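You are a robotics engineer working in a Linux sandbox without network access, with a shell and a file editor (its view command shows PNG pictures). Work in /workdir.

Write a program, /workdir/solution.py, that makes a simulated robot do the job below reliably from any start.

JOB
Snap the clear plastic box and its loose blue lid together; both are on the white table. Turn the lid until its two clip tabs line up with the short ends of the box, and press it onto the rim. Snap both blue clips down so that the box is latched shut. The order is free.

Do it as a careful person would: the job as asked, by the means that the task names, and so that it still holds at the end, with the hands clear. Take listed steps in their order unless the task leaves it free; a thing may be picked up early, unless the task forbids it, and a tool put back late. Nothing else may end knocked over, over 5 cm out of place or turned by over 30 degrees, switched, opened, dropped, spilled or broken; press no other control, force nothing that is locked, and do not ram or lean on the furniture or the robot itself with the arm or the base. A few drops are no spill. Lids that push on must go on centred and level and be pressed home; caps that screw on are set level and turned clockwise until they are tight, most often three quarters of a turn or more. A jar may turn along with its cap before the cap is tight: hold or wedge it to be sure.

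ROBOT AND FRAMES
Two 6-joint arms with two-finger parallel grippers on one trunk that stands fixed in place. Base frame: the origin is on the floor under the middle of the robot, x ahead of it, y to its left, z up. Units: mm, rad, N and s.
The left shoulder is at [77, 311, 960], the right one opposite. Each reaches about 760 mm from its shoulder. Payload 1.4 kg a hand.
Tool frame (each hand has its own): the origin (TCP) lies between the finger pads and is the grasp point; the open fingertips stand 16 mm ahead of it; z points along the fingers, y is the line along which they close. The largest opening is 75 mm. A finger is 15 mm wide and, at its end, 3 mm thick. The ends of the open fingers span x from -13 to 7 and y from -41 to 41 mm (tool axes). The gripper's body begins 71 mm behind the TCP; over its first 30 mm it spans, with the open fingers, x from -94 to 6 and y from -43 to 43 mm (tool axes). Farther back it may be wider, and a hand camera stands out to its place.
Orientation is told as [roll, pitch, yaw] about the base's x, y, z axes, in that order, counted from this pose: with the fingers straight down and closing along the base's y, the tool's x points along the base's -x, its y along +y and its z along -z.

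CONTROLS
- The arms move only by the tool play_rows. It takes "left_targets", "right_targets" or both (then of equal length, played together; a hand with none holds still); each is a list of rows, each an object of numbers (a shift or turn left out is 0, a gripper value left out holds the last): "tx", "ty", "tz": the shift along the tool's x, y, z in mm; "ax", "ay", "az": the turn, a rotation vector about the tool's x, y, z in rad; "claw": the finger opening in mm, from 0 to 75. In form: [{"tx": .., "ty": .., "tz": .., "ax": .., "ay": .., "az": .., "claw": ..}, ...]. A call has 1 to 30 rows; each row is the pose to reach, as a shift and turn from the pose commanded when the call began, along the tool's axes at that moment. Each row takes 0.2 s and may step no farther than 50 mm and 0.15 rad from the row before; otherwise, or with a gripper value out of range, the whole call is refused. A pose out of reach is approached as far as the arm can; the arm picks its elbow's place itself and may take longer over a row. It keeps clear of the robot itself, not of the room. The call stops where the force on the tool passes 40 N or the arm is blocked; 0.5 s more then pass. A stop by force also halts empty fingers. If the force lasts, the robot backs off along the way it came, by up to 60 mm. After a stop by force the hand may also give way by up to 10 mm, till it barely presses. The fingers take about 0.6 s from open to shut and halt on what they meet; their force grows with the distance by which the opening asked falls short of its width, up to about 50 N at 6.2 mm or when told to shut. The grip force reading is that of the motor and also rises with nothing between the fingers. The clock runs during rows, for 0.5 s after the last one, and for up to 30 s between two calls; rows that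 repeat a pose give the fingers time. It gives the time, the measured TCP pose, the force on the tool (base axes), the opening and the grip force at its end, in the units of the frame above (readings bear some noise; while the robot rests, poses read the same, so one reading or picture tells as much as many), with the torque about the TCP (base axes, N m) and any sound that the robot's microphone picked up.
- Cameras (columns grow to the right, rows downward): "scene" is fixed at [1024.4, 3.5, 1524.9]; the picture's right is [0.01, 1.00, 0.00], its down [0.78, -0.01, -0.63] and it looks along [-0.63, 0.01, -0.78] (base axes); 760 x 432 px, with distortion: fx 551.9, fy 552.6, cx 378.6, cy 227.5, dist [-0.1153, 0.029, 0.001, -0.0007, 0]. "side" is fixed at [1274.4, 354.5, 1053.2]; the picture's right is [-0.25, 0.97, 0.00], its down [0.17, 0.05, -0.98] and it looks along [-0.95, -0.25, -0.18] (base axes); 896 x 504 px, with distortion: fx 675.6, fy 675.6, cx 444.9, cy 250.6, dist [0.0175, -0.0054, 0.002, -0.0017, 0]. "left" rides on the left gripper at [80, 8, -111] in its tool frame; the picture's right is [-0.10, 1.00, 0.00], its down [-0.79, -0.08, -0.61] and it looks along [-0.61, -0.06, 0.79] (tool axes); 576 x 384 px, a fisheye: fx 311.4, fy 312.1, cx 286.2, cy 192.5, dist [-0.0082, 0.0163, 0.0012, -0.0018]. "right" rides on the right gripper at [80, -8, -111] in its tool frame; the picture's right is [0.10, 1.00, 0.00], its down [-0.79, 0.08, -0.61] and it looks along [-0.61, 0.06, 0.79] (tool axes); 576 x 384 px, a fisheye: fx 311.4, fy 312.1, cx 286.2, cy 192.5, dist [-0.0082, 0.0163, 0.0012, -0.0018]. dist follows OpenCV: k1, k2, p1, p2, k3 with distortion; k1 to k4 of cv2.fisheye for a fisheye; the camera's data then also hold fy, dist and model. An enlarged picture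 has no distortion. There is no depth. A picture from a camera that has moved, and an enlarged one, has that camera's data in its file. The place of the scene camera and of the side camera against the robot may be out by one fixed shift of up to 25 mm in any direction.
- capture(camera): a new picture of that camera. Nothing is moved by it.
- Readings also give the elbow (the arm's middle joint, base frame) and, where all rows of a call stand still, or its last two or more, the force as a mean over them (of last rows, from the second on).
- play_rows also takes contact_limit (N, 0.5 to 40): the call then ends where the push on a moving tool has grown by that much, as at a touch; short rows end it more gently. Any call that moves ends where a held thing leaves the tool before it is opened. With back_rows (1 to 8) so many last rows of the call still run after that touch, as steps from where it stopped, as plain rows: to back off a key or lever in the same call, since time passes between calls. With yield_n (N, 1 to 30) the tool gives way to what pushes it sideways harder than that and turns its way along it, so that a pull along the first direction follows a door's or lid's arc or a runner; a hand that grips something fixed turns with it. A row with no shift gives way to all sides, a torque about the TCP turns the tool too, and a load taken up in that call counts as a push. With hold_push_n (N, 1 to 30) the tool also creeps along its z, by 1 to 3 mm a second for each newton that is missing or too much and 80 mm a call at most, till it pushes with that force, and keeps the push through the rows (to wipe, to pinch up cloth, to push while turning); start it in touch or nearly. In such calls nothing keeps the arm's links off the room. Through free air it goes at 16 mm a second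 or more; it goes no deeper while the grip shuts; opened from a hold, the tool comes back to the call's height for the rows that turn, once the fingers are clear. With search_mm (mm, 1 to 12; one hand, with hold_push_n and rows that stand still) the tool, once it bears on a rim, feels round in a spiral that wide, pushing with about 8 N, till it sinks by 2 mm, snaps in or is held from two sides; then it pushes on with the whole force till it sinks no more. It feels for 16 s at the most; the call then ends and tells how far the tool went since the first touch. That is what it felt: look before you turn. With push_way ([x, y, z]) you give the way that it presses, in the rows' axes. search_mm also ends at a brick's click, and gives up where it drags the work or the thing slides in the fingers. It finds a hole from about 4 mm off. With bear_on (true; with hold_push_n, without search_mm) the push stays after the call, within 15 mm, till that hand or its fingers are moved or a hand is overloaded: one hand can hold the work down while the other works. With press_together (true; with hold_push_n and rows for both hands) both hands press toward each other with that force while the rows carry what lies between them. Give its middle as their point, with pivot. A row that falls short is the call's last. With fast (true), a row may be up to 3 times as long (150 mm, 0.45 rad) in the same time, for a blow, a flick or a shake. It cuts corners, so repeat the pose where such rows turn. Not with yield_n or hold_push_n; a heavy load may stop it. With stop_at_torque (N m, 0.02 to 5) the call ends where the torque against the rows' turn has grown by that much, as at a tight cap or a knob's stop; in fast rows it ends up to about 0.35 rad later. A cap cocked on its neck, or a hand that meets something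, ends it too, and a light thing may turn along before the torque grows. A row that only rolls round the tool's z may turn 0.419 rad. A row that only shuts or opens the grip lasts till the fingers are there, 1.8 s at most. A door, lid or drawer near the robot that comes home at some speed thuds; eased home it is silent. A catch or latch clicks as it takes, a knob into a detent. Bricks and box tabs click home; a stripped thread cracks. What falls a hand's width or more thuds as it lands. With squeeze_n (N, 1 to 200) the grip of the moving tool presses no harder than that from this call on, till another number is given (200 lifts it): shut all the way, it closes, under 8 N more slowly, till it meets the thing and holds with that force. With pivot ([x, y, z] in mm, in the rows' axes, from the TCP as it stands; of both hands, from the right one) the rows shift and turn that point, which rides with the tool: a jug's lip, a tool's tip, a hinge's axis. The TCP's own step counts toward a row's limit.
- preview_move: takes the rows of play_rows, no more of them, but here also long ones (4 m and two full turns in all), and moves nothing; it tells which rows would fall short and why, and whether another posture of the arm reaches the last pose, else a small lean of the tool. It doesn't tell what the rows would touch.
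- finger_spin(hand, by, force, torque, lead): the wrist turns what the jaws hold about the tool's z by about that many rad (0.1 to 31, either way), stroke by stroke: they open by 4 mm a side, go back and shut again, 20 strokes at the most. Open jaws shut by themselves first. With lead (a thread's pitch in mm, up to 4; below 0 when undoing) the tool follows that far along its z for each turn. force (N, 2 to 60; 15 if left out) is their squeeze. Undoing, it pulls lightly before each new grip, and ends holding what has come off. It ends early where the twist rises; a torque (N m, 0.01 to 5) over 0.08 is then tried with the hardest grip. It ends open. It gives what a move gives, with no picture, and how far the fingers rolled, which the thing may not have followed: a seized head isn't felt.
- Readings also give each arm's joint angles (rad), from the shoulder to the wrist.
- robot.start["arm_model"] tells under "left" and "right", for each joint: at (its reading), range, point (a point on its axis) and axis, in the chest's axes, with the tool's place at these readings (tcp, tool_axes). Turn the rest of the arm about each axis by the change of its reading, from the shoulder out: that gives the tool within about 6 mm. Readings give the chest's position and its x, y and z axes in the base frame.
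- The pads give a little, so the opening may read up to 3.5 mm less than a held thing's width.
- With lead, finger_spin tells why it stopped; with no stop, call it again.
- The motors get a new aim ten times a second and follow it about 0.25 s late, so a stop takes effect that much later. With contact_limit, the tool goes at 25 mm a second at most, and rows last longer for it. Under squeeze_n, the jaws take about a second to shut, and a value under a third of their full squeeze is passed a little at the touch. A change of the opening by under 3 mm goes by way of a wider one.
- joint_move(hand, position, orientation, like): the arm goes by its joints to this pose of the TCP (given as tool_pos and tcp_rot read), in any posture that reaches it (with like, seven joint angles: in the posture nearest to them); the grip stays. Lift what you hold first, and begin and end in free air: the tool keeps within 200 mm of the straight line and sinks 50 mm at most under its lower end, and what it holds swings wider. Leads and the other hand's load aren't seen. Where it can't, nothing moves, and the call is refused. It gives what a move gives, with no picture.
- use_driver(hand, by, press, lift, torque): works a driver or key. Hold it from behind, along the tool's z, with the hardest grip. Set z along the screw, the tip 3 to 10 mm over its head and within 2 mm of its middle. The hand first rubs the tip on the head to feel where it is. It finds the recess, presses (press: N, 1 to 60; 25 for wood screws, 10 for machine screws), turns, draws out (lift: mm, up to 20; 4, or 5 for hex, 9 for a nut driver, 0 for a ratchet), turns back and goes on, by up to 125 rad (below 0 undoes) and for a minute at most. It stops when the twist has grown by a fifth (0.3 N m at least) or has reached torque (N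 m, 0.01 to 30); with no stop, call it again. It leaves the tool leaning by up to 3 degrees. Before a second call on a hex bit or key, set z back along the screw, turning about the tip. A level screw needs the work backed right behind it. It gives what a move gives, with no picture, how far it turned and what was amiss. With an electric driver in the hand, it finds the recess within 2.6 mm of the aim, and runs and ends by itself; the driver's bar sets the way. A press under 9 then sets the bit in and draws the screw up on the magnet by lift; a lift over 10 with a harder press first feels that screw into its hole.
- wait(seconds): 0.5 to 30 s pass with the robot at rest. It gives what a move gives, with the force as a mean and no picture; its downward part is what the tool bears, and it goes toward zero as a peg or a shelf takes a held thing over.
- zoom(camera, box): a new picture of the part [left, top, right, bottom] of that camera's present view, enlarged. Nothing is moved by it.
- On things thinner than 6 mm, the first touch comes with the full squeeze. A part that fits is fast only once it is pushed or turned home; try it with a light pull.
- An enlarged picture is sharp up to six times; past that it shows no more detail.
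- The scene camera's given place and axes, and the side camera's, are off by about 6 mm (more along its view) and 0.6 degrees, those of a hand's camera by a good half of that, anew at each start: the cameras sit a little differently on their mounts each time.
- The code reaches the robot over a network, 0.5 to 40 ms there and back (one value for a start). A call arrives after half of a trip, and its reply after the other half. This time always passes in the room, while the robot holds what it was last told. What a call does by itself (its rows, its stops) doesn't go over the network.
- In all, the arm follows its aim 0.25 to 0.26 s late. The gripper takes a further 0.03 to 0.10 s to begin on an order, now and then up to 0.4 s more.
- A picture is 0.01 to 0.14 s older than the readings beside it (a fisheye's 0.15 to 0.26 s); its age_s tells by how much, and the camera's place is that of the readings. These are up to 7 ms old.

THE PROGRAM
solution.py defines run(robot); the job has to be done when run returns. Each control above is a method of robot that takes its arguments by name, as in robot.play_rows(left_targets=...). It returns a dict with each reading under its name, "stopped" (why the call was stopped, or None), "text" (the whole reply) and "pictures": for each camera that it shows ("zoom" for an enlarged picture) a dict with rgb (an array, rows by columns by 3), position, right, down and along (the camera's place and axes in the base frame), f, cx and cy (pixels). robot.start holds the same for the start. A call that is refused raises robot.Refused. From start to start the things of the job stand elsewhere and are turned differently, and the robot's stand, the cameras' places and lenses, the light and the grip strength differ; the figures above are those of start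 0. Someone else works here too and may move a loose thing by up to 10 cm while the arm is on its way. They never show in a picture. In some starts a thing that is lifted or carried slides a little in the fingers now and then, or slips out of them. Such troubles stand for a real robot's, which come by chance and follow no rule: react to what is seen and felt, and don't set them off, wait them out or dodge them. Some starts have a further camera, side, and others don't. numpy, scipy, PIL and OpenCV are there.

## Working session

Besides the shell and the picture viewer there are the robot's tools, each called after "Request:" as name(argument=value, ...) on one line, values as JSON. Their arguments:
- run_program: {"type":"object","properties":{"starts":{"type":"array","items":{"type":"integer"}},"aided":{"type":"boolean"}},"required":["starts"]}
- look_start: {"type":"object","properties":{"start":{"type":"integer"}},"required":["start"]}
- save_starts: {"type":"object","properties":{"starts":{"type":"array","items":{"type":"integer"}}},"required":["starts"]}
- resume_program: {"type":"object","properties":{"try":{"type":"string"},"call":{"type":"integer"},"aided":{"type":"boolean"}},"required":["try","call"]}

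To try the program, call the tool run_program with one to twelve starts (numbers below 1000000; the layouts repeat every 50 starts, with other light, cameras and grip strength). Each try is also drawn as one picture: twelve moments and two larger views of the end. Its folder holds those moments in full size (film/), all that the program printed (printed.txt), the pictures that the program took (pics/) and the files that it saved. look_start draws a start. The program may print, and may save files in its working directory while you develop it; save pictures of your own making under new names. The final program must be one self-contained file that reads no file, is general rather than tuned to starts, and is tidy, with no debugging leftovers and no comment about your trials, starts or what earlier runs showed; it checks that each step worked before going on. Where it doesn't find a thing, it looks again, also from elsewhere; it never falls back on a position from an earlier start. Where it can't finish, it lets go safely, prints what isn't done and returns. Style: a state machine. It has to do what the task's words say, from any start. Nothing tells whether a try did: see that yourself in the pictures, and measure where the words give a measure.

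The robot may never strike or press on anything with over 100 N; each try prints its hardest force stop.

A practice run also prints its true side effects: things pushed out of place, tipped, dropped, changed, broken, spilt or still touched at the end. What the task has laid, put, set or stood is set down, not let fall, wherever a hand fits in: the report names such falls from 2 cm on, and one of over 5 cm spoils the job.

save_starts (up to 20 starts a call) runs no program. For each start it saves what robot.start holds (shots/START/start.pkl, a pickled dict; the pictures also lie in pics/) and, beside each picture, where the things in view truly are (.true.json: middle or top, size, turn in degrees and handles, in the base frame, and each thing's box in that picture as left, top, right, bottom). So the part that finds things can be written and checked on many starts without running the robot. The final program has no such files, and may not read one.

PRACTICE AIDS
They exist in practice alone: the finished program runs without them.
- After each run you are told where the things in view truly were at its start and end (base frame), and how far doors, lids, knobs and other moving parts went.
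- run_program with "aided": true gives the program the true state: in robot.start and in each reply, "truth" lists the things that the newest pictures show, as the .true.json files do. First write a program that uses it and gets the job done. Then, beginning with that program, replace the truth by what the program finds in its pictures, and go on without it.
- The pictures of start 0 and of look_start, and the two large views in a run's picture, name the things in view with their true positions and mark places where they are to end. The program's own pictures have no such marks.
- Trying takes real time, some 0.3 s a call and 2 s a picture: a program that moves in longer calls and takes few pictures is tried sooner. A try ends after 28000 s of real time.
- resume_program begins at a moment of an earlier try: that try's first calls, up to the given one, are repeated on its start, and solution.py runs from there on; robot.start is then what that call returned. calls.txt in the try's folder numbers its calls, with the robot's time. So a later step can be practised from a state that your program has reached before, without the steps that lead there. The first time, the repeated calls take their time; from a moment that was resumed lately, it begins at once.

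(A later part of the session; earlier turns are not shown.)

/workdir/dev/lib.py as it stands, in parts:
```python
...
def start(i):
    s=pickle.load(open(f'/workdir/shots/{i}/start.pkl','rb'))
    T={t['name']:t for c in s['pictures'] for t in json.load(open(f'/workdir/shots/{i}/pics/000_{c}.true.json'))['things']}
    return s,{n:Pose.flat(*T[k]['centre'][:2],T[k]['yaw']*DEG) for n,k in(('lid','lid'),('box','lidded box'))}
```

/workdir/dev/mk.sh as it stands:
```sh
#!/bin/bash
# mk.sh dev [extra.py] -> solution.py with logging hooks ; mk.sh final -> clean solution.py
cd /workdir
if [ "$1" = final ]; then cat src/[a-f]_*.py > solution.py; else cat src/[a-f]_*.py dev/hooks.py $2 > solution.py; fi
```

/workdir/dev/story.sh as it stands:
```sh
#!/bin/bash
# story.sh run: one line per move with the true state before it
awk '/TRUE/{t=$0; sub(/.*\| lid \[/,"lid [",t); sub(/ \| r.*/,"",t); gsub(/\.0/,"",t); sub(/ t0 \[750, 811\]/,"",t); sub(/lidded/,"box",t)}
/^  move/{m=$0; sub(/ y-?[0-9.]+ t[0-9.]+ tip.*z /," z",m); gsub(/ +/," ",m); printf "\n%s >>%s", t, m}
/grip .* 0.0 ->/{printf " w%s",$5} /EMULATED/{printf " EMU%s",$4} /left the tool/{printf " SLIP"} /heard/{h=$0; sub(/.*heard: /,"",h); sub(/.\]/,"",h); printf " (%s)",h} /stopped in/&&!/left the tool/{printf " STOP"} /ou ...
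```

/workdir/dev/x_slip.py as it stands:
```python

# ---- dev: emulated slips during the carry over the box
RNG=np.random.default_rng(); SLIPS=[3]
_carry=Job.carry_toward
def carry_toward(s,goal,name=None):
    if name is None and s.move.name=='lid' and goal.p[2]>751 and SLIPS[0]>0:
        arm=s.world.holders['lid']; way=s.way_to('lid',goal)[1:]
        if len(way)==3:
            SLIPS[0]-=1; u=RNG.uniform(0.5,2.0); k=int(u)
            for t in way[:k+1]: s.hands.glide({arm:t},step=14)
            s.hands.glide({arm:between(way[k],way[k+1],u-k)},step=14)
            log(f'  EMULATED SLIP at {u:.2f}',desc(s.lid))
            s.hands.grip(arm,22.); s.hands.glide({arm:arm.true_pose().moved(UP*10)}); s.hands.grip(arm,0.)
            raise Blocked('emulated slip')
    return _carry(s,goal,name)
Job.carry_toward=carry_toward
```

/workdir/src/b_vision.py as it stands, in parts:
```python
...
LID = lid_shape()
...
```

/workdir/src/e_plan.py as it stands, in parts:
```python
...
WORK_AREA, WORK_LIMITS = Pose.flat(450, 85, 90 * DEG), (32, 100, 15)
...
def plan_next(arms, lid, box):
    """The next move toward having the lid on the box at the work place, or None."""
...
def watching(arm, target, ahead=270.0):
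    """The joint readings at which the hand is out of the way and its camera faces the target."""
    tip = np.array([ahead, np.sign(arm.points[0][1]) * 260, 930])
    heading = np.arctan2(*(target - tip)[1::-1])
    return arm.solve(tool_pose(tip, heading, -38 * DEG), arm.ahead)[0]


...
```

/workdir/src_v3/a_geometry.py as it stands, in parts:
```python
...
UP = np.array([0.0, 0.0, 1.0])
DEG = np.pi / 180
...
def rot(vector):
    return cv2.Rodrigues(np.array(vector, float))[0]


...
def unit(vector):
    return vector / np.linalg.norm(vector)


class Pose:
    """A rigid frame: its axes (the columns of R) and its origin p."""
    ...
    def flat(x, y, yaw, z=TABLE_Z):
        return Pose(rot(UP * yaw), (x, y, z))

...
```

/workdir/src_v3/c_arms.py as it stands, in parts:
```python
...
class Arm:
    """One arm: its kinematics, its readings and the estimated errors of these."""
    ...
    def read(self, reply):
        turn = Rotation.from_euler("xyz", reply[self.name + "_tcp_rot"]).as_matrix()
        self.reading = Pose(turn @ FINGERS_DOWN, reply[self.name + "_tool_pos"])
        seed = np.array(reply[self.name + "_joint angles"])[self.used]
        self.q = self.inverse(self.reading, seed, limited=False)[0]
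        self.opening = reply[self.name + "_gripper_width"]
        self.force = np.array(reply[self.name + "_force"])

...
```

Request:
run_program(starts=[25,29,30,31,32,33,34,50,51,52,53,54], aided=true)

```text
start 25: the program ran to its end; ended at 285 s after 172 calls; force stops 0; side effects: none; picture: runs/038_start25/film.png
truly, at the start (base frame, mm): lidded box middle [521.0, 277.0, 780.0], turned 14.0 degrees; right lid clip middle [520.0, -144.0, 775.0], turned to 98.6 degrees (shut 0.0, open 100.0); left lid clip middle [520.0, 43.0, 775.0], turned to 98.6 degrees (shut 0.0, open 100.0); lid middle [520.0, -50.0, 758.0], turned -90.0 degrees
truly, at the end (base frame, mm): lidded box middle [467.0, 151.0, 780.0], turned 91.0 degrees; right lid clip middle [469.0, 66.0, 804.0], turned to -0.0 degrees (shut 0.0, open 100.0); left lid clip middle [466.0, 236.0, 804.0], turned to -0.0 degrees (shut 0.0, open 100.0); lid middle [468.0, 151.0, 809.0], turned -89.0 degrees
truly, parts that move: right lid clip turns from 0 (shut) to 100 (open) degrees: 98.6 at the start, -0 to 98.6 on the way, -0 at the end; left lid clip turns from 0 (shut) to 100 (open) degrees: 98.6 at the start, -0 to 98.6 on the way, -0 at the end
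Done: the lid is on the box and both clips are shut.
surv6 shif2 pick1 set_1 pres1 snap1

start 29: the program ran to its end; ended at 294 s after 176 calls; force stops 0; side effects: none; picture: runs/038_start29/film.png
truly, at the start (base frame, mm): lidded box middle [510.0, 283.0, 780.0], turned -171.0 degrees; right lid clip middle [520.0, -144.0, 775.0], turned to 98.6 degrees (shut 0.0, open 100.0); left lid clip middle [520.0, 43.0, 775.0], turned to 98.6 degrees (shut 0.0, open 100.0); lid middle [520.0, -50.0, 758.0], turned -90.0 degrees
truly, at the end (base frame, mm): lidded box middle [453.0, 159.0, 780.0], turned 92.0 degrees; right lid clip middle [456.0, 74.0, 804.0], turned to -0.0 degrees (shut 0.0, open 100.0); left lid clip middle [452.0, 244.0, 804.0], turned to -0.0 degrees (shut 0.0, open 100.0); lid middle [454.0, 159.0, 809.0], turned -88.0 degrees
truly, parts that move: right lid clip turns from 0 (shut) to 100 (open) degrees: 98.6 at the start, -0 to 98.6 on the way, -0 at the end; left lid clip turns from 0 (shut) to 100 (open) degrees: 98.6 at the start, -0 to 98.6 on the way, -0 at the end
Done: the lid is on the box and both clips are shut.
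surv6 shif2 pick1 set_1 pres1 snap1

start 30: the program ran to its end; ended at 246 s after 154 calls; force stops 0; side effects: none; picture: runs/038_start30/film.png
truly, at the start (base frame, mm): lidded box middle [350.0, 153.0, 780.0], turned 50.0 degrees; right lid clip middle [470.0, -144.0, 775.0], turned to 98.6 degrees (shut 0.0, open 100.0); left lid clip middle [470.0, 43.0, 775.0], turned to 98.6 degrees (shut 0.0, open 100.0); lid middle [470.0, -50.0, 758.0], turned -90.0 degrees
truly, at the end (base frame, mm): lidded box middle [457.0, 149.0, 780.0], turned 90.0 degrees; right lid clip middle [457.0, 64.0, 804.0], turned to -0.0 degrees (shut 0.0, open 100.0); left lid clip middle [457.0, 234.0, 804.0], turned to -0.0 degrees (shut 0.0, open 100.0); lid middle [457.0, 149.0, 809.0], turned -90.0 degrees
truly, parts that move: right lid clip turns from 0 (shut) to 100 (open) degrees: 98.6 at the start, -0 to 98.6 on the way, -0 at the end; left lid clip turns from 0 (shut) to 100 (open) degrees: 98.6 at the start, -0 to 98.6 on the way, -0 at the end
Done: the lid is on the box and both clips are shut.
surv5 shif1 pick1 set_1 pres1 snap1

start 31: the program ran to its end; ended at 239 s after 149 calls; force stops 0; side effects: none; picture: runs/038_start31/film.png
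truly, at the start (base frame, mm): lidded box middle [557.0, 217.0, 780.0], turned 69.0 degrees; right lid clip middle [520.0, -144.0, 775.0], turned to 98.6 degrees (shut 0.0, open 100.0); left lid clip middle [520.0, 43.0, 775.0], turned to 98.6 degrees (shut 0.0, open 100.0); lid middle [520.0, -50.0, 758.0], turned -90.0 degrees
truly, at the end (base frame, mm): lidded box middle [458.0, 151.0, 780.0], turned 91.0 degrees; right lid clip middle [459.0, 66.0, 804.0], turned to -0.0 degrees (shut 0.0, open 100.0); left lid clip middle [458.0, 236.0, 804.0], turned to -0.0 degrees (shut 0.0, open 100.0); lid middle [459.0, 151.0, 809.0], turned -89.0 degrees
truly, parts that move: right lid clip turns from 0 (shut) to 100 (open) degrees: 98.6 at the start, -0 to 98.6 on the way, -0 at the end; left lid clip turns from 0 (shut) to 100 (open) degrees: 98.6 at the start, -0 to 98.6 on the way, -0 at the end
Done: the lid is on the box and both clips are shut.
surv5 shif1 pick1 set_1 pres1 snap1

start 32: the program ran to its end; ended at 292 s after 187 calls; force stops 0; side effects: none; picture: runs/038_start32/film.png
truly, at the start (base frame, mm): lidded box middle [474.0, 135.0, 780.0], turned 20.0 degrees; right lid clip middle [470.0, -144.0, 775.0], turned to 98.6 degrees (shut 0.0, open 100.0); left lid clip middle [470.0, 43.0, 775.0], turned to 98.6 degrees (shut 0.0, open 100.0); lid middle [470.0, -50.0, 758.0], turned -90.0 degrees
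truly, at the end (base frame, mm): lidded box middle [456.0, 146.0, 780.0], turned 90.0 degrees; right lid clip middle [458.0, 61.0, 804.0], turned to -0.0 degrees (shut 0.0, open 100.0); left lid clip middle [456.0, 232.0, 804.0], turned to -0.0 degrees (shut 0.0, open 100.0); lid middle [457.0, 147.0, 809.0], turned -90.0 degrees
truly, parts that move: right lid clip turns from 0 (shut) to 100 (open) degrees: 98.6 at the start, -0 to 98.6 on the way, -0 at the end; left lid clip turns from 0 (shut) to 100 (open) degrees: 98.6 at the start, -0 to 98.6 on the way, -0 at the end
Done: the lid is on the box and both clips are shut.
surv6 shif2 pick1 set_1 pres1 snap1

start 33: the program ran to its end; ended at 243 s after 152 calls; force stops 0; side effects: none; picture: runs/038_start33/film.png
truly, at the start (base frame, mm): lidded box middle [501.0, 230.0, 780.0], turned -66.0 degrees; right lid clip middle [570.0, -144.0, 775.0], turned to 98.6 degrees (shut 0.0, open 100.0); left lid clip middle [570.0, 44.0, 775.0], turned to 98.6 degrees (shut 0.0, open 100.0); lid middle [570.0, -50.0, 758.0], turned -90.0 degrees
truly, at the end (base frame, mm): lidded box middle [457.0, 147.0, 780.0], turned -90.0 degrees; right lid clip middle [456.0, 62.0, 804.0], turned to -0.0 degrees (shut 0.0, open 100.0); left lid clip middle [457.0, 232.0, 804.0], turned to -0.0 degrees (shut 0.0, open 100.0); lid middle [456.0, 147.0, 809.0], turned -90.0 degrees
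truly, parts that move: right lid clip turns from 0 (shut) to 100 (open) degrees: 98.6 at the start, -0 to 98.6 on the way, -0 at the end; left lid clip turns from 0 (shut) to 100 (open) degrees: 98.6 at the start, -0 to 98.6 on the way, -0 at the end
Done: the lid is on the box and both clips are shut.
surv5 shif1 pick1 set_1 pres1 snap1

start 34: the program ran to its end; ended at 277 s after 169 calls; force stops 0; side effects: none; picture: runs/038_start34/film.png
truly, at the start (base frame, mm): lidded box middle [595.0, 157.0, 780.0], turned 84.0 degrees; right lid clip middle [570.0, -144.0, 775.0], turned to 98.6 degrees (shut 0.0, open 100.0); left lid clip middle [570.0, 43.0, 775.0], turned to 98.6 degrees (shut 0.0, open 100.0); lid middle [570.0, -50.0, 758.0], turned -90.0 degrees
truly, at the end (base frame, mm): lidded box middle [461.0, 153.0, 780.0], turned 90.0 degrees; right lid clip middle [461.0, 68.0, 804.0], turned to -0.0 degrees (shut 0.0, open 100.0); left lid clip middle [461.0, 238.0, 804.0], turned to -0.0 degrees (shut 0.0, open 100.0); lid middle [461.0, 153.0, 809.0], turned -90.0 degrees
truly, parts that move: right lid clip turns from 0 (shut) to 100 (open) degrees: 98.6 at the start, -0 to 98.6 on the way, -0 at the end; left lid clip turns from 0 (shut) to 100 (open) degrees: 98.6 at the start, -0 to 98.6 on the way, -0 at the end
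Done: the lid is on the box and both clips are shut.
surv6 shif2 pick1 set_1 pres1 snap1

start 50: the program ran to its end; ended at 258 s after 156 calls; force stops 0; side effects: none; picture: runs/038_start50/film.png
truly, at the start (base frame, mm): lidded box middle [637.0, 162.0, 780.0], turned 178.0 degrees; right lid clip middle [570.0, -144.0, 775.0], turned to 98.6 degrees (shut 0.0, open 100.0); left lid clip middle [570.0, 43.0, 775.0], turned to 98.6 degrees (shut 0.0, open 100.0); lid middle [570.0, -50.0, 758.0], turned -90.0 degrees
truly, at the end (base frame, mm): lidded box middle [453.0, 151.0, 780.0], turned 92.0 degrees; right lid clip middle [456.0, 66.0, 804.0], turned to -0.0 degrees (shut 0.0, open 100.0); left lid clip middle [451.0, 236.0, 804.0], turned to -0.0 degrees (shut 0.0, open 100.0); lid middle [454.0, 151.0, 809.0], turned -88.0 degrees
truly, parts that move: right lid clip turns from 0 (shut) to 100 (open) degrees: 98.6 at the start, -0 to 98.6 on the way, -0 at the end; left lid clip turns from 0 (shut) to 100 (open) degrees: 98.6 at the start, -0 to 98.6 on the way, -0 at the end
Done: the lid is on the box and both clips are shut.
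surv5 shif1 pick1 set_1 pres1 snap1

start 51: the program ran to its end; ended at 249 s after 154 calls; force stops 0; side effects: none; picture: runs/038_start51/film.png
truly, at the start (base frame, mm): lidded box middle [483.0, 98.0, 780.0], turned 118.0 degrees; right lid clip middle [520.0, -194.0, 775.0], turned to 98.6 degrees (shut 0.0, open 100.0); left lid clip middle [520.0, -7.0, 775.0], turned to 98.6 degrees (shut 0.0, open 100.0); lid middle [520.0, -100.0, 758.0], turned -90.0 degrees
truly, at the end (base frame, mm): lidded box middle [453.0, 147.0, 780.0], turned 91.0 degrees; right lid clip middle [455.0, 62.0, 804.0], turned to -0.0 degrees (shut 0.0, open 100.0); left lid clip middle [452.0, 232.0, 804.0], turned to -0.0 degrees (shut 0.0, open 100.0); lid middle [454.0, 147.0, 809.0], turned -89.0 degrees
truly, parts that move: right lid clip turns from 0 (shut) to 100 (open) degrees: 98.6 at the start, -0 to 98.6 on the way, -0 at the end; left lid clip turns from 0 (shut) to 100 (open) degrees: 98.6 at the start, -0 to 98.6 on the way, -0 at the end
Done: the lid is on the box and both clips are shut.
surv5 shif1 pick1 set_1 pres1 snap1

start 52: the program ran to its end; ended at 202 s after 126 calls; force stops 0; side effects: none; picture: runs/038_start52/film.png
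truly, at the start (base frame, mm): lidded box middle [457.0, 96.0, 780.0], turned -92.0 degrees; right lid clip middle [570.0, -144.0, 775.0], turned to 98.6 degrees (shut 0.0, open 100.0); left lid clip middle [570.0, 43.0, 775.0], turned to 98.6 degrees (shut 0.0, open 100.0); lid middle [570.0, -50.0, 758.0], turned -90.0 degrees
truly, at the end (base frame, mm): lidded box middle [467.0, 98.0, 780.0], turned -92.0 degrees; right lid clip middle [465.0, 13.0, 804.0], turned to -0.0 degrees (shut 0.0, open 100.0); left lid clip middle [470.0, 183.0, 804.0], turned to -0.0 degrees (shut 0.0, open 100.0); lid middle [467.0, 98.0, 809.0], turned -92.0 degrees
truly, parts that move: right lid clip turns from 0 (shut) to 100 (open) degrees: 98.6 at the start, -0 to 98.6 on the way, -0 at the end; left lid clip turns from 0 (shut) to 100 (open) degrees: 98.6 at the start, -0 to 98.6 on the way, -0 at the end
Done: the lid is on the box and both clips are shut.
surv4 pick1 set_1 pres1 snap1

start 53: the program ran to its end; ended at 240 s after 149 calls; force stops 0; side effects: none; picture: runs/038_start53/film.png
truly, at the start (base frame, mm): lidded box middle [419.0, 194.0, 780.0], turned 92.0 degrees; right lid clip middle [520.0, -144.0, 775.0], turned to 98.6 degrees (shut 0.0, open 100.0); left lid clip middle [520.0, 43.0, 775.0], turned to 98.6 degrees (shut 0.0, open 100.0); lid middle [520.0, -50.0, 758.0], turned -90.0 degrees
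truly, at the end (base frame, mm): lidded box middle [453.0, 150.0, 780.0], turned 91.0 degrees; right lid clip middle [455.0, 65.0, 804.0], turned to -0.0 degrees (shut 0.0, open 100.0); left lid clip middle [452.0, 235.0, 804.0], turned to -0.0 degrees (shut 0.0, open 100.0); lid middle [454.0, 150.0, 809.0], turned -89.0 degrees
truly, parts that move: right lid clip turns from 0 (shut) to 100 (open) degrees: 98.6 at the start, -0 to 98.6 on the way, -0 at the end; left lid clip turns from 0 (shut) to 100 (open) degrees: 98.6 at the start, -0 to 98.6 on the way, -0 at the end
Done: the lid is on the box and both clips are shut.
surv5 shif1 pick1 set_1 pres1 snap1

start 54: the program ran to its end; ended at 276 s after 171 calls; force stops 0; side effects: none; picture: runs/038_start54/film.png
truly, at the start (base frame, mm): lidded box middle [591.0, 259.0, 780.0], turned 98.0 degrees; right lid clip middle [520.0, -144.0, 775.0], turned to 98.6 degrees (shut 0.0, open 100.0); left lid clip middle [520.0, 43.0, 775.0], turned to 98.6 degrees (shut 0.0, open 100.0); lid middle [520.0, -50.0, 758.0], turned -90.0 degrees
truly, at the end (base frame, mm): lidded box middle [448.0, 147.0, 780.0], turned 90.0 degrees; right lid clip middle [449.0, 62.0, 804.0], turned to -0.0 degrees (shut 0.0, open 100.0); left lid clip middle [448.0, 232.0, 804.0], turned to -0.0 degrees (shut 0.0, open 100.0); lid middle [449.0, 147.0, 809.0], turned -90.0 degrees
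truly, parts that move: right lid clip turns from 0 (shut) to 100 (open) degrees: 98.6 at the start, -0 to 98.6 on the way, -0 at the end; left lid clip turns from 0 (shut) to 100 (open) degrees: 98.6 at the start, -0 to 98.6 on the way, -0 at the end
Done: the lid is on the box and both clips are shut.
surv6 shif2 pick1 set_1 pres1 snap1
```

```bash
cd /workdir && cat > dev/x_noside.py <<'E'

# ---- dev: no side camera
_run_side=run
def run(robot):
    robot.start['pictures'].pop('side',None)
    _run_side(robot)
E
sed -i 's/u=RNG.uniform(0.5,2.0)/u=RNG.uniform(0.0,2.0)/; s/SLIPS=\[3\]/SLIPS=[2]/' dev/x_slip.py; dev/mk.sh dev "dev/x_slip.py dev/x_noside.py"
```

```text
(no output)
```

Request:
run_program(starts=[55,56,57,58,59,60,61,62], aided=true)

```text
start 55: the program ran to its end; ended at 355 s after 181 calls; force stops 0; side effects: none; picture: runs/039_start55/film.png
truly, at the start (base frame, mm): lidded box middle [447.0, 258.0, 780.0], turned -131.0 degrees; right lid clip middle [470.0, -144.0, 775.0], turned to 98.6 degrees (shut 0.0, open 100.0); left lid clip middle [470.0, 43.0, 775.0], turned to 98.6 degrees (shut 0.0, open 100.0); lid middle [470.0, -50.0, 758.0], turned -90.0 degrees
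truly, at the end (base frame, mm): lidded box middle [444.0, 149.0, 780.0], turned -91.0 degrees; right lid clip middle [528.0, 51.0, 801.0], turned to 94.7 degrees (shut 0.0, open 100.0); left lid clip middle [537.0, 239.0, 801.0], turned to 94.6 degrees (shut 0.0, open 100.0); lid middle [522.0, 145.0, 789.0], turned -93.0 degrees
truly, parts that move: right lid clip turns from 0 (shut) to 100 (open) degrees: 98.6 at the start, 94.7 to 98.6 on the way, 94.7 at the end; left lid clip turns from 0 (shut) to 100 (open) degrees: 98.6 at the start, 94.6 to 98.6 on the way, 94.6 at the end
pick_lid was cut short: emulated slip
pick_lid was cut short: emulated slip
Not done: the lid isn't on the box, and the clips aren't shut.
surv12 shif1 pick2 reco2 sear9 give1

start 56: the program ran to its end; ended at 346 s after 214 calls; force stops 0; side effects: none; picture: runs/039_start56/film.png
truly, at the start (base frame, mm): lidded box middle [420.0, 174.0, 780.0], turned 49.0 degrees; right lid clip middle [520.0, -194.0, 775.0], turned to 98.6 degrees (shut 0.0, open 100.0); left lid clip middle [520.0, -7.0, 775.0], turned to 98.6 degrees (shut 0.0, open 100.0); lid middle [520.0, -100.0, 758.0], turned -90.0 degrees
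truly, at the end (base frame, mm): lidded box middle [458.0, 149.0, 780.0], turned 91.0 degrees; right lid clip middle [460.0, 64.0, 804.0], turned to -0.0 degrees (shut 0.0, open 100.0); left lid clip middle [456.0, 234.0, 804.0], turned to -0.0 degrees (shut 0.0, open 100.0); lid middle [458.0, 149.0, 809.0], turned -89.0 degrees
truly, parts that move: right lid clip turns from 0 (shut) to 100 (open) degrees: 98.6 at the start, -0 to 98.6 on the way, -0 at the end; left lid clip turns from 0 (shut) to 100 (open) degrees: 98.6 at the start, -0 to 98.6 on the way, -0 at the end
pick_lid was cut short: emulated slip
pick_lid was cut short: emulated slip
Done: the lid is on the box and both clips are shut.
surv7 shif1 pick3 reco2 set_1 pres1 snap1

start 57: the program ran to its end; ended at 575 s after 328 calls; force stops 0; side effects: none; picture: runs/039_start57/film.png
truly, at the start (base frame, mm): lidded box middle [454.0, 277.0, 780.0], turned -68.0 degrees; right lid clip middle [520.0, -94.0, 775.0], turned to 98.6 degrees (shut 0.0, open 100.0); left lid clip middle [520.0, 93.0, 775.0], turned to 98.6 degrees (shut 0.0, open 100.0); lid middle [520.0, 0.0, 758.0], turned -90.0 degrees
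truly, at the end (base frame, mm): lidded box middle [467.0, 176.0, 780.0], turned -89.0 degrees; right lid clip middle [466.0, 261.0, 804.0], turned to -0.0 degrees (shut 0.0, open 100.0); left lid clip middle [468.0, 91.0, 804.0], turned to -0.0 degrees (shut 0.0, open 100.0); lid middle [467.0, 176.0, 809.0], turned 91.0 degrees
truly, parts that move: right lid clip turns from 0 (shut) to 100 (open) degrees: 98.6 at the start, -0 to 98.6 on the way, -0 at the end; left lid clip turns from 0 (shut) to 100 (open) degrees: 98.6 at the start, -0 to 98.6 on the way, -0 at the end
pick_lid was cut short: emulated slip
pick_lid was cut short: emulated slip
Done: the lid is on the box and both clips are shut.
surv11 shif3 pick5 reco3 set_2 pres1 snap1

start 58: the program ran to its end; ended at 361 s after 215 calls; force stops 0; side effects: none; picture: runs/039_start58/film.png
truly, at the start (base frame, mm): lidded box middle [514.0, 243.0, 780.0], turned 38.0 degrees; right lid clip middle [520.0, -194.0, 775.0], turned to 98.6 degrees (shut 0.0, open 100.0); left lid clip middle [520.0, -7.0, 775.0], turned to 98.6 degrees (shut 0.0, open 100.0); lid middle [520.0, -100.0, 758.0], turned -90.0 degrees
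truly, at the end (base frame, mm): lidded box middle [454.0, 165.0, 780.0], turned 91.0 degrees; right lid clip middle [456.0, 79.0, 804.0], turned to -0.0 degrees (shut 0.0, open 100.0); left lid clip middle [454.0, 250.0, 804.0], turned to -0.0 degrees (shut 0.0, open 100.0); lid middle [455.0, 165.0, 809.0], turned -89.0 degrees
truly, parts that move: right lid clip turns from 0 (shut) to 100 (open) degrees: 98.6 at the start, -0 to 98.6 on the way, -0 at the end; left lid clip turns from 0 (shut) to 100 (open) degrees: 98.6 at the start, -0 to 98.6 on the way, -0 at the end
pick_lid was cut short: emulated slip
pick_lid was cut short: emulated slip
Done: the lid is on the box and both clips are shut.
surv7 shif1 pick3 reco2 set_1 pres1 snap1

start 59: the program ran to its end; ended at 633 s after 363 calls; force stops 0; side effects: none; picture: runs/039_start59/film.png
truly, at the start (base frame, mm): lidded box middle [592.0, 255.0, 780.0], turned 27.0 degrees; right lid clip middle [570.0, -94.0, 775.0], turned to 98.6 degrees (shut 0.0, open 100.0); left lid clip middle [570.0, 93.0, 775.0], turned to 98.6 degrees (shut 0.0, open 100.0); lid middle [570.0, 0.0, 758.0], turned -90.0 degrees
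truly, at the end (base frame, mm): lidded box middle [476.0, 171.0, 780.0], turned 89.0 degrees; right lid clip middle [476.0, 86.0, 804.0], turned to -0.0 degrees (shut 0.0, open 100.0); left lid clip middle [478.0, 256.0, 804.0], turned to -0.0 degrees (shut 0.0, open 100.0); lid middle [477.0, 171.0, 809.0], turned -90.0 degrees
truly, parts that move: right lid clip turns from 0 (shut) to 100 (open) degrees: 98.6 at the start, -0 to 98.6 on the way, -0 at the end; left lid clip turns from 0 (shut) to 100 (open) degrees: 98.6 at the start, -0 to 98.6 on the way, -0 at the end
pick_lid was cut short: emulated slip
pick_lid was cut short: emulated slip
shift was cut short: stopped in row 20 (left hand): the held thing left the tool; the commanded pose is now the measured one
Done: the lid is on the box and both clips are shut.
surv13 shif5 pick5 reco3 set_1 pres1 snap1

start 60: the program ran to its end; ended at 421 s after 246 calls; force stops 0; side effects: none; picture: runs/039_start60/film.png
truly, at the start (base frame, mm): lidded box middle [591.0, 156.0, 780.0], turned -26.0 degrees; right lid clip middle [520.0, -144.0, 775.0], turned to 98.6 degrees (shut 0.0, open 100.0); left lid clip middle [520.0, 43.0, 775.0], turned to 98.6 degrees (shut 0.0, open 100.0); lid middle [520.0, -50.0, 758.0], turned -90.0 degrees
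truly, at the end (base frame, mm): lidded box middle [457.0, 153.0, 780.0], turned -87.0 degrees; right lid clip middle [461.0, 68.0, 804.0], turned to -0.0 degrees (shut 0.0, open 100.0); left lid clip middle [453.0, 238.0, 804.0], turned to -0.0 degrees (shut 0.0, open 100.0); lid middle [457.0, 153.0, 809.0], turned -87.0 degrees
truly, parts that move: right lid clip turns from 0 (shut) to 100 (open) degrees: 98.6 at the start, -0 to 98.6 on the way, -0 at the end; left lid clip turns from 0 (shut) to 100 (open) degrees: 98.6 at the start, -0 to 98.6 on the way, -0 at the end
pick_lid was cut short: emulated slip
pick_lid was cut short: emulated slip
Done: the lid is on the box and both clips are shut.
surv9 shif2 pick3 reco2 sear1 set_1 pres1 snap1

start 61: the program ran to its end; ended at 487 s after 283 calls; force stops 0; side effects: none; picture: runs/039_start61/film.png
truly, at the start (base frame, mm): lidded box middle [431.0, 227.0, 780.0], turned 19.0 degrees; right lid clip middle [470.0, -144.0, 775.0], turned to 98.6 degrees (shut 0.0, open 100.0); left lid clip middle [470.0, 43.0, 775.0], turned to 98.6 degrees (shut 0.0, open 100.0); lid middle [470.0, -50.0, 758.0], turned -90.0 degrees
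truly, at the end (base frame, mm): lidded box middle [444.0, 154.0, 780.0], turned -91.0 degrees; right lid clip middle [443.0, 69.0, 804.0], turned to -0.0 degrees (shut 0.0, open 100.0); left lid clip middle [446.0, 240.0, 804.0], turned to -0.0 degrees (shut 0.0, open 100.0); lid middle [444.0, 154.0, 809.0], turned -91.0 degrees
truly, parts that move: right lid clip turns from 0 (shut) to 100 (open) degrees: 98.6 at the start, -0 to 98.6 on the way, -0 at the end; left lid clip turns from 0 (shut) to 100 (open) degrees: 98.6 at the start, -0 to 98.6 on the way, -0 at the end
pick_lid was cut short: emulated slip
pick_lid was cut short: emulated slip
Done: the lid is on the box and both clips are shut.
surv9 shif3 pick3 reco2 set_1 pres1 snap1

start 62: the program ran to its end; ended at 481 s after 291 calls; force stops 0; side effects: none; picture: runs/039_start62/film.png
truly, at the start (base frame, mm): lidded box middle [568.0, 170.0, 780.0], turned 156.0 degrees; right lid clip middle [570.0, -144.0, 775.0], turned to 98.6 degrees (shut 0.0, open 100.0); left lid clip middle [570.0, 43.0, 775.0], turned to 98.6 degrees (shut 0.0, open 100.0); lid middle [570.0, -50.0, 758.0], turned -90.0 degrees
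truly, at the end (base frame, mm): lidded box middle [460.0, 146.0, 780.0], turned 91.0 degrees; right lid clip middle [462.0, 60.0, 804.0], turned to -0.0 degrees (shut 0.0, open 100.0); left lid clip middle [460.0, 231.0, 804.0], turned to -0.0 degrees (shut 0.0, open 100.0); lid middle [461.0, 146.0, 809.0], turned -89.0 degrees
truly, parts that move: right lid clip turns from 0 (shut) to 100 (open) degrees: 98.6 at the start, -0 to 98.6 on the way, -0 at the end; left lid clip turns from 0 (shut) to 100 (open) degrees: 98.6 at the start, -0 to 98.6 on the way, -0 at the end
pick_lid was cut short: emulated slip
pick_lid was cut short: emulated slip
Done: the lid is on the box and both clips are shut.
surv10 shif4 pick3 reco2 set_1 pres1 snap1
```

```bash
cd /workdir && for s in 55 57 59 60; do dev/story.sh 039_start$s; done; grep -A12 "EMULATED" runs/039_start55/log.txt | tail -13 | cut -c1-330; grep -A3 "^SEARCH" runs/039_start55/log.txt | grep look | cut -c1-330 | head -4
```

```text
lid [470, -50] y-90 t0 [750, 767] | box [447, 258] y-131 >> move box left -> [450. 145. 750.] z[-0.9 0.8 -9.9]  w6.4
lid [470, -50] y-90 t0 [750, 767] | box [444, 150] y-90 >> move lid left -> [447.7 148.5 800.5] z[ 0. -3.1 -9.5]  w10.6 EMU1.87 w0.0
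lid [428, 133] y-89 t9 [794, 837] | box [444, 150] y-91 >> move lid left -> [446.1 149.4 800.5] z[ 0. -3.1 -9.5]  w10.8 EMU1.99 w0.0 sear sear sear sear sear sear sear sear give

lid [520, 0] y-90 t0 [750, 767] | box [454, 277] y-68 >> move lid right -> [500. -70. 750.] z[-0. 3.1 -9.5]  w10.6
lid [499, -77] y-90 t0 [750, 767] | box [454, 277] y-68 >> move box left -> [450. 145. 750.] z[ 1.1 0.4 -9.9]  w6.8
lid [499, -77] y-90 t0 [750, 767] | box [447, 141] y-90 >> move lid right -> [447.3 147.1 800.5] z[-0. 5.6 -8.3]  w10.8 EMU0.75 w0.0
lid [476, 6] y-93 t23 [745, 837] | box [447, 141] y-90 >> move lid right -> [446.6 146.1 800.5] z[-1. 8.2 -5.7]  w0.0
lid [459, -23] y-126 t0 [750, 767] | box [449, 156] y-94 >> move lid left -> [449.8 163.1 800.5] z[ -0. 0. -10.]  w10.6 EMU0.64 w0.1
lid [446, 39] y-126 t30 [741, 846] | box [449, 156] y-94 >> move lid right -> [449.2 163.4 800.5] z[ 1.8 8.2 -5.5]  w10.6 set_
lid [439, 169] y-89 t13 [795, 839] | box [458, 172] y-89 >> move lid left -> [ 485. -135. 750.] z[ 0.1 -5.6 -8.3]  w11.2
lid [482, -134] y0 t0 [750, 767] | box [458, 172] y-89 >> move lid right -> [458. 179.3 800.5] z[ 5.6 -0. -8.3]  w10.3 set_ (snap) pres snap (click, click)

lid [570, 0] y-90 t0 [750, 767] | box [592, 255] y27 >> move box left -> [450. 145. 750.] z[ 1.1 0.5 -9.9]  w7.0
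lid [570, 0] y-90 t0 [750, 767] | box [457, 145] y90 >> move lid right -> [454.3 146.4 800.5] z[ 0. 5.6 -8.3]  w10.8 EMU0.48 w0.0
lid [555, 25] y-109 t0 [750, 767] | box [457, 145] y90 >> move lid right -> [453.7 146.9 800.5] z[ 1.9 5.3 -8.3]  w10.6 EMU1.46 w0.0
lid [477, 104] y-97 t11 [790, 838] | box [457, 145] y90 >> move lid right -> [453.4 147.2 800.5] z[ 1.7 5.3 -8.3]  w0.3
lid [478, 107] y-107 t10 [792, 836] | box [457, 145] y90 >> move lid right -> [453.4 147.2 800.5] z[ 2.3 5.1 -8.3]  w0.0
lid [541, 119] y-151 t29 [740, 849] | box [456, 146] y90 >> move box left -> [453.8 266.4 750. ] z[ 0. -5.8 -8.2] tipping 28 w7.6
lid [573, 104] y-129 t0 [750, 767] | box [459, 269] y89 >> move lid left -> [500. -70. 750.] z[-1.9 -2.4 -9.5]  w10.8 SLIP
lid [544, 43] y-113 t0 [750, 767] | box [459, 269] y89 >> move lid left -> [500. -70. 750.] z[-1.7 -4. -9. ]  w10.6
lid [507, -67] y-91 t0 [750, 767] | box [459, 269] y89 >> move box left -> [450. 145. 750.] z[ 1.2 -0. -9.9] 
lid [507, -67] y-91 t0 [750, 767] | box [464, 171] y89 >> move lid left -> [460.1 171.4 800.5] z[-0.1 -4.4 -9. ]  w10.8 set_ (snap) pres snap (click, click)

lid [520, -50] y-90 t0 [750, 767] | box [591, 156] y-26 >> move box left -> [450. 145. 750.] z[ 1.1 -0.5 -9.9] 
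lid [520, -50] y-90 t0 [750, 767] | box [567, 248] y-26 >> move box left -> [450. 145. 750.] z[ 1.1 -0.5 -9.9]  w6.7
lid [520, -50] y-90 t0 [750, 767] | box [448, 143] y-89 >> move lid right -> [449.6 145.8 800.5] z[ 0. 5.6 -8.3]  w10.8 EMU0.84 w0.2
lid [495, 23] y-96 t27 [741, 840] | box [448, 143] y-89 >> move lid right -> [449.2 145.1 800.5] z[-2.1 7.9 -5.7]  w10.9 EMU0.36 w0.1 sear
lid [486, 45] y-111 t33 [744, 841] | box [448, 148] y-89 >> move lid right -> [448.5 149. 800.5] z[-1.5 7.9 -5.9]  w10.7 set_ (snap) pres snap (click, click)
  EMULATED SLIP at 1.99 [464.4 148.6 835.5] y90.0 t17.6
  grip left 22.0 -> 21.5 tip [511.5 147.7 837.1] F [ 1.8 -1.3  0.1]
  grip left 0.0 -> 0.0 tip [523.9 146.  848.6] F [-2.2 -0.1 -1. ]
RECOVER [170.0, 104]
SURVEY [186.2, 112]
  look [187.2, 119] ['box'] 17.4s l:sc 0.47/0.70 l+:sc 0.53/0.80 l:ri 0.13/0.22 l+:ri 0.12/0.21 l:le 0.24/0.40 l+:le 0.24/0.40 l*:sc 0.53/0.82 l*:ri 0.07/0.24 l*:le 0.24/0.51 l:sc 0.66/1.00 [4] l:ri 0.08/0.20 l+:ri 0.20/0.52 l:le 0.30/0.57 l+:le 0.30/0.56 b:sc 0.66/1.00 [4] b:ri 0.72/0.95 [13] b:le 0.64/0.97 [4]
     est lid [480.4 146.3 750. ] y89.9 t0.0 | box [446.2 149.  750. ] y89.9 t0.2
     TRUE l 94.6 | lid [522.0, 145.0] y-93.0 t42 [750.0, 828.0] | lidded [444.0, 149.0] y-91.0 t0 [750.0, 811.0] | r 94.7
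SEARCH [187.2, 119]
SURVEY [215.5, 121]
  look [216.5, 128] ['box'] 17.9s l:sc 0.47/0.71 l+:sc 0.53/0.79 l:ri 0.16/0.26 l+:ri 0.12/0.20 l:le 0.22/0.36 l+:le 0.24/0.39 l*:sc 0.52/0.81 l*:ri 0.07/0.18 l*:le 0.26/0.41 l:sc 0.66/1.00 [5] l:ri 0.23/0.67 l+:ri 0.29/0.83 l:le 0.31/0.54 l+:le 0.31/0.55 b:sc 0.66/1.00 [2] b:ri 0.63/0.77 b+:ri 0.74/0.95 [3] b:le 0.68/0.94 [1]
     est lid [480.4 146.3 750. ] y89.9 t0.0 | box [446.1 148.8 750. ] y89.8 t0.2
     TRUE l 94.6 | lid [522.0, 145.0] y-93.0 t42 [750.0, 828.0] | lidded [444.0, 149.0] y-91.0 t0 [750.0, 811.0] | r 94.7
  look [216.5, 128] ['box'] 17.9s l:sc 0.47/0.71 l+:sc 0.53/0.79 l:ri 0.16/0.26 l+:ri 0.12/0.20 l:le 0.22/0.36 l+:le 0.24/0.39 l*:sc 0.52/0.81 l*:ri 0.07/0.18 l*:le 0.26/0.41 l:sc 0.66/1.00 [5] l:ri 0.23/0.67 l+:ri 0.29/0.83 l:le 0.31/0.54 l+:le 0.31/0.55 b:sc 0.66/1.00 [2] b:ri 0.63/0.77 b+:ri 0.74/0.95 [3] b:le 0.68/0.94 [1]
  look [239.7, 137] ['box', 'lid'] 16.9s l:sc 0.47/0.71 l+:sc 0.53/0.78 l:ri 0.16/0.26 l+:ri 0.15/0.24 l:le 0.22/0.38 l+:le 0.23/0.38 l*:sc 0.53/0.79 l*:ri 0.07/0.20 l*:le 0.25/0.46 l:sc 0.66/1.00 [5] l:ri 0.20/0.70 l+:ri 0.28/0.95 l:le 0.30/0.81 l+:le 0.29/0.79 [0] b:sc 0.66/1.00 [2] b:ri 0.71/0.88 [5] b:le 0.69/0.96 [1]
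  look [271.9, 143] ['box', 'lid'] 2.2s l:sc 0.62/0.97 [3] l:ri 0.35/0.99 [3] l:le 0.35/0.91 [2] b:sc 0.67/1.00 [1] b:ri 0.79/0.92 [3] b:le 0.72/0.92 [1]
  look [283.7, 149] ['box', 'lid'] 3.5s l:sc 0.63/0.97 [2] l:ri 0.27/0.98 [1] l:le 0.26/1.00 [1] b:sc 0.67/1.00 [1] b:ri 0.56/0.78 b+:ri 0.67/0.94 [11] b:le 0.72/0.96 [3]
```

View /workdir/runs/039_start55/film.png

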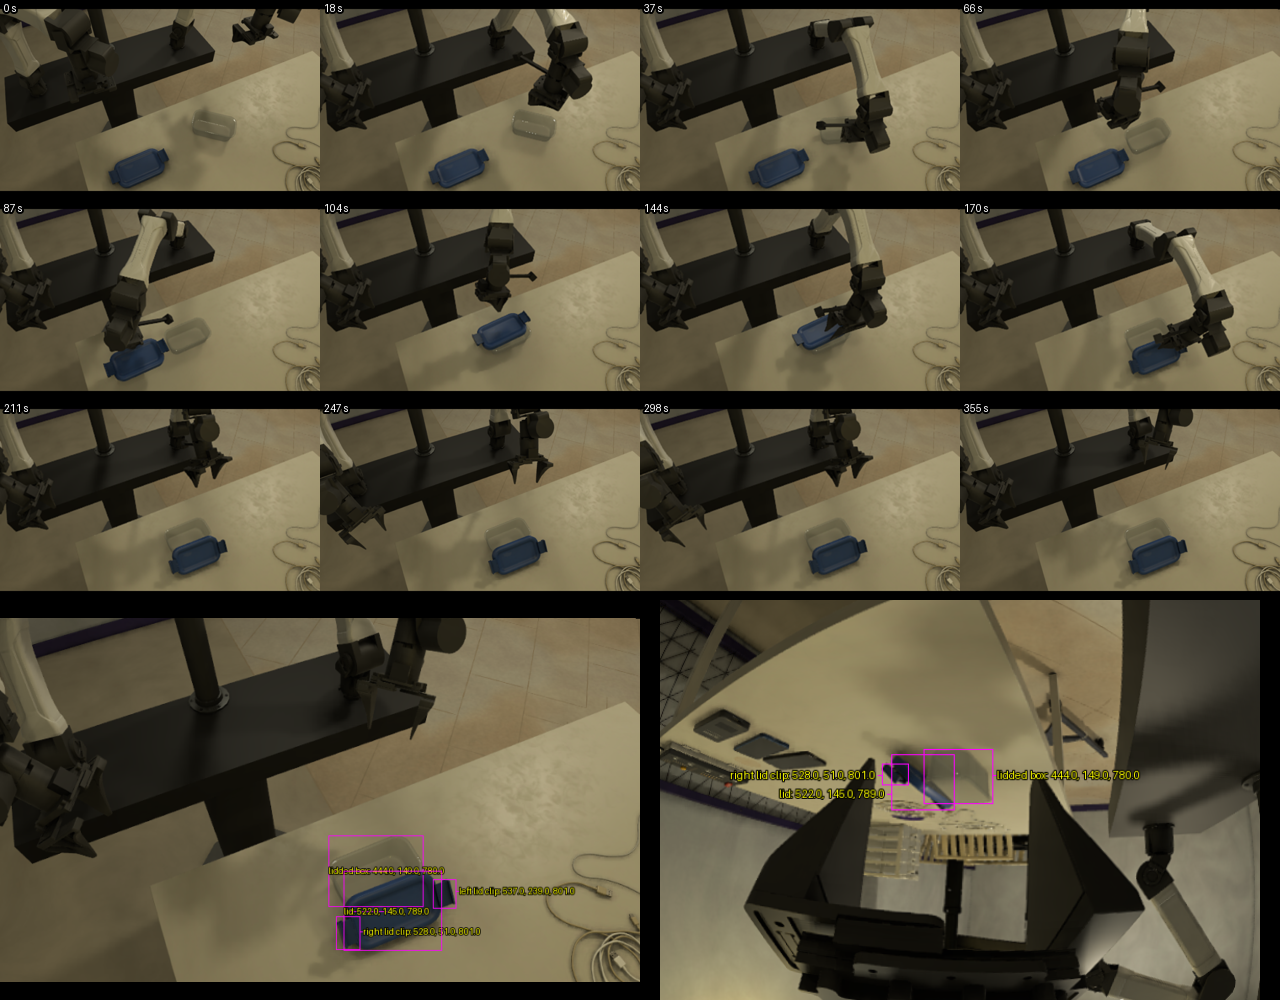

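```bash
cd /workdir && cat > dev/mc_lean.py <<'E'
exec(open('/workdir/dev/lib.py').read())
rng=np.random.default_rng(int(sys.argv[1])); N=int(sys.argv[2]); out=collections.Counter()
def show(p): return f'({p.p[0]:.0f},{p.p[1]:.0f},y{p.yaw/DEG:.0f},t{p.tilt/DEG:.0f})'
for k in range(N):
    s,T=start(int(rng.integers(35))); arms=[Arm(n,s) for n in('left','right')]
    for a in arms:
        a.errors[:6]=rng.normal(size=6)*np.array([.7,1,1,3,2,2])*DEG; a.q=watching(a,WORK_AREA.p)
    box=Pose.flat(450+rng.normal()*8,148+rng.normal()*8,(90+rng.normal()*2)*DEG)
    side=rng.choice(['far','near','right','left','ride'],p=[.25,.25,.2,.05,.25])
    yaw=90*DEG+rng.normal()*15*DEG
    if side=='ride':
        off=np.array([rng.uniform(-28,28),rng.uniform(-50,20),0]); d=unit(off); th=rng.uniform(5,14)*DEG
        lid=Pose(rot(-np.cross(UP,d)*th)@rot(UP*yaw),box.p+off+UP*58)
    else:
        a,half,w={'far':(0,45,40),'near':(180,45,40),'right':(-90,81,25),'left':(90,81,25)}[side]; a=(a+rng.normal()*8)*DEG
        d=np.array([np.cos(a),np.sin(a),0]); F=(Pose.flat(0,0,yaw,0)@LID.lower)@d; h=F.max()
        L=rng.uniform(max(h*1.05,68),1.9*h); th=np.arcsin(61/L)
        c=box.p+d*(half+(L-h)*np.cos(th))+np.cross(UP,d)*rng.uniform(-w,w)+UP*h*np.sin(th)
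        lid=Pose(rot(np.cross(UP,d)*th)@rot(UP*yaw),c)
    t=time.process_time(); m=plan_next(arms,lid,box)
    kind='NONE' if m is None else m.name+('>on' if m.goal.p[2]>751 else '')
    out[side,kind]+=1
    if m is None or len(sys.argv)>3: print(side,show(lid),show(box),kind,m and show(m.goal),f'{time.process_time()-t:.0f}s',flush=True)
print(sorted((str(a),b,n) for (a,b),n in out.items()))
E
(python3 dev/mc_lean.py 1 50 > /tmp/m1.txt & python3 dev/mc_lean.py 2 50 > /tmp/m2.txt; wait); cat /tmp/m1.txt /tmp/m2.txt
```

```text
far (510,158,y85,t54) (449,144,y91,t0) NONE None 1s
far (499,152,y82,t47) (447,140,y90,t0) NONE None 1s
far (499,107,y95,t55) (448,145,y90,t0) NONE None 1s
far (531,170,y85,t45) (461,147,y89,t0) NONE None 1s
far (515,97,y97,t62) (457,126,y88,t0) NONE None 1s
far (520,182,y81,t57) (457,158,y90,t0) NONE None 1s
far (498,186,y84,t56) (440,152,y92,t0) NONE None 1s
far (507,143,y92,t52) (445,145,y89,t0) NONE None 1s
far (500,185,y97,t52) (444,151,y89,t0) NONE None 1s
far (503,172,y99,t63) (455,138,y88,t0) NONE None 1s
[('far', 'NONE', 10), ('far', 'box', 3), ('left', 'lid>on', 1), ('near', 'lid>on', 9), ('ride', 'lid', 3), ('ride', 'lid>on', 14), ('right', 'lid>on', 10)]
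far (511,129,y88,t48) (449,140,y93,t0) NONE None 1s
far (504,155,y79,t63) (451,138,y92,t0) NONE None 1s
far (523,180,y84,t34) (441,160,y86,t0) NONE None 1s
far (502,124,y91,t57) (444,138,y87,t0) NONE None 1s
far (517,161,y81,t51) (457,150,y89,t0) NONE None 1s
far (497,123,y90,t50) (434,149,y88,t0) NONE None 1s
far (522,155,y110,t39) (457,147,y89,t0) NONE None 1s
far (507,164,y95,t57) (454,153,y92,t0) NONE None 1s
far (503,190,y96,t50) (445,157,y92,t0) NONE None 1s
far (539,186,y75,t38) (458,157,y90,t0) NONE None 1s
far (502,159,y92,t48) (438,137,y91,t0) NONE None 1s
far (506,159,y104,t44) (445,161,y89,t0) NONE None 1s
far (510,116,y97,t53) (446,137,y88,t0) NONE None 1s
[('far', 'NONE', 13), ('far', 'box', 1), ('near', 'lid', 1), ('near', 'lid>on', 13), ('ride', 'lid', 2), ('ride', 'lid>on', 10), ('right', 'lid>on', 10)]
```

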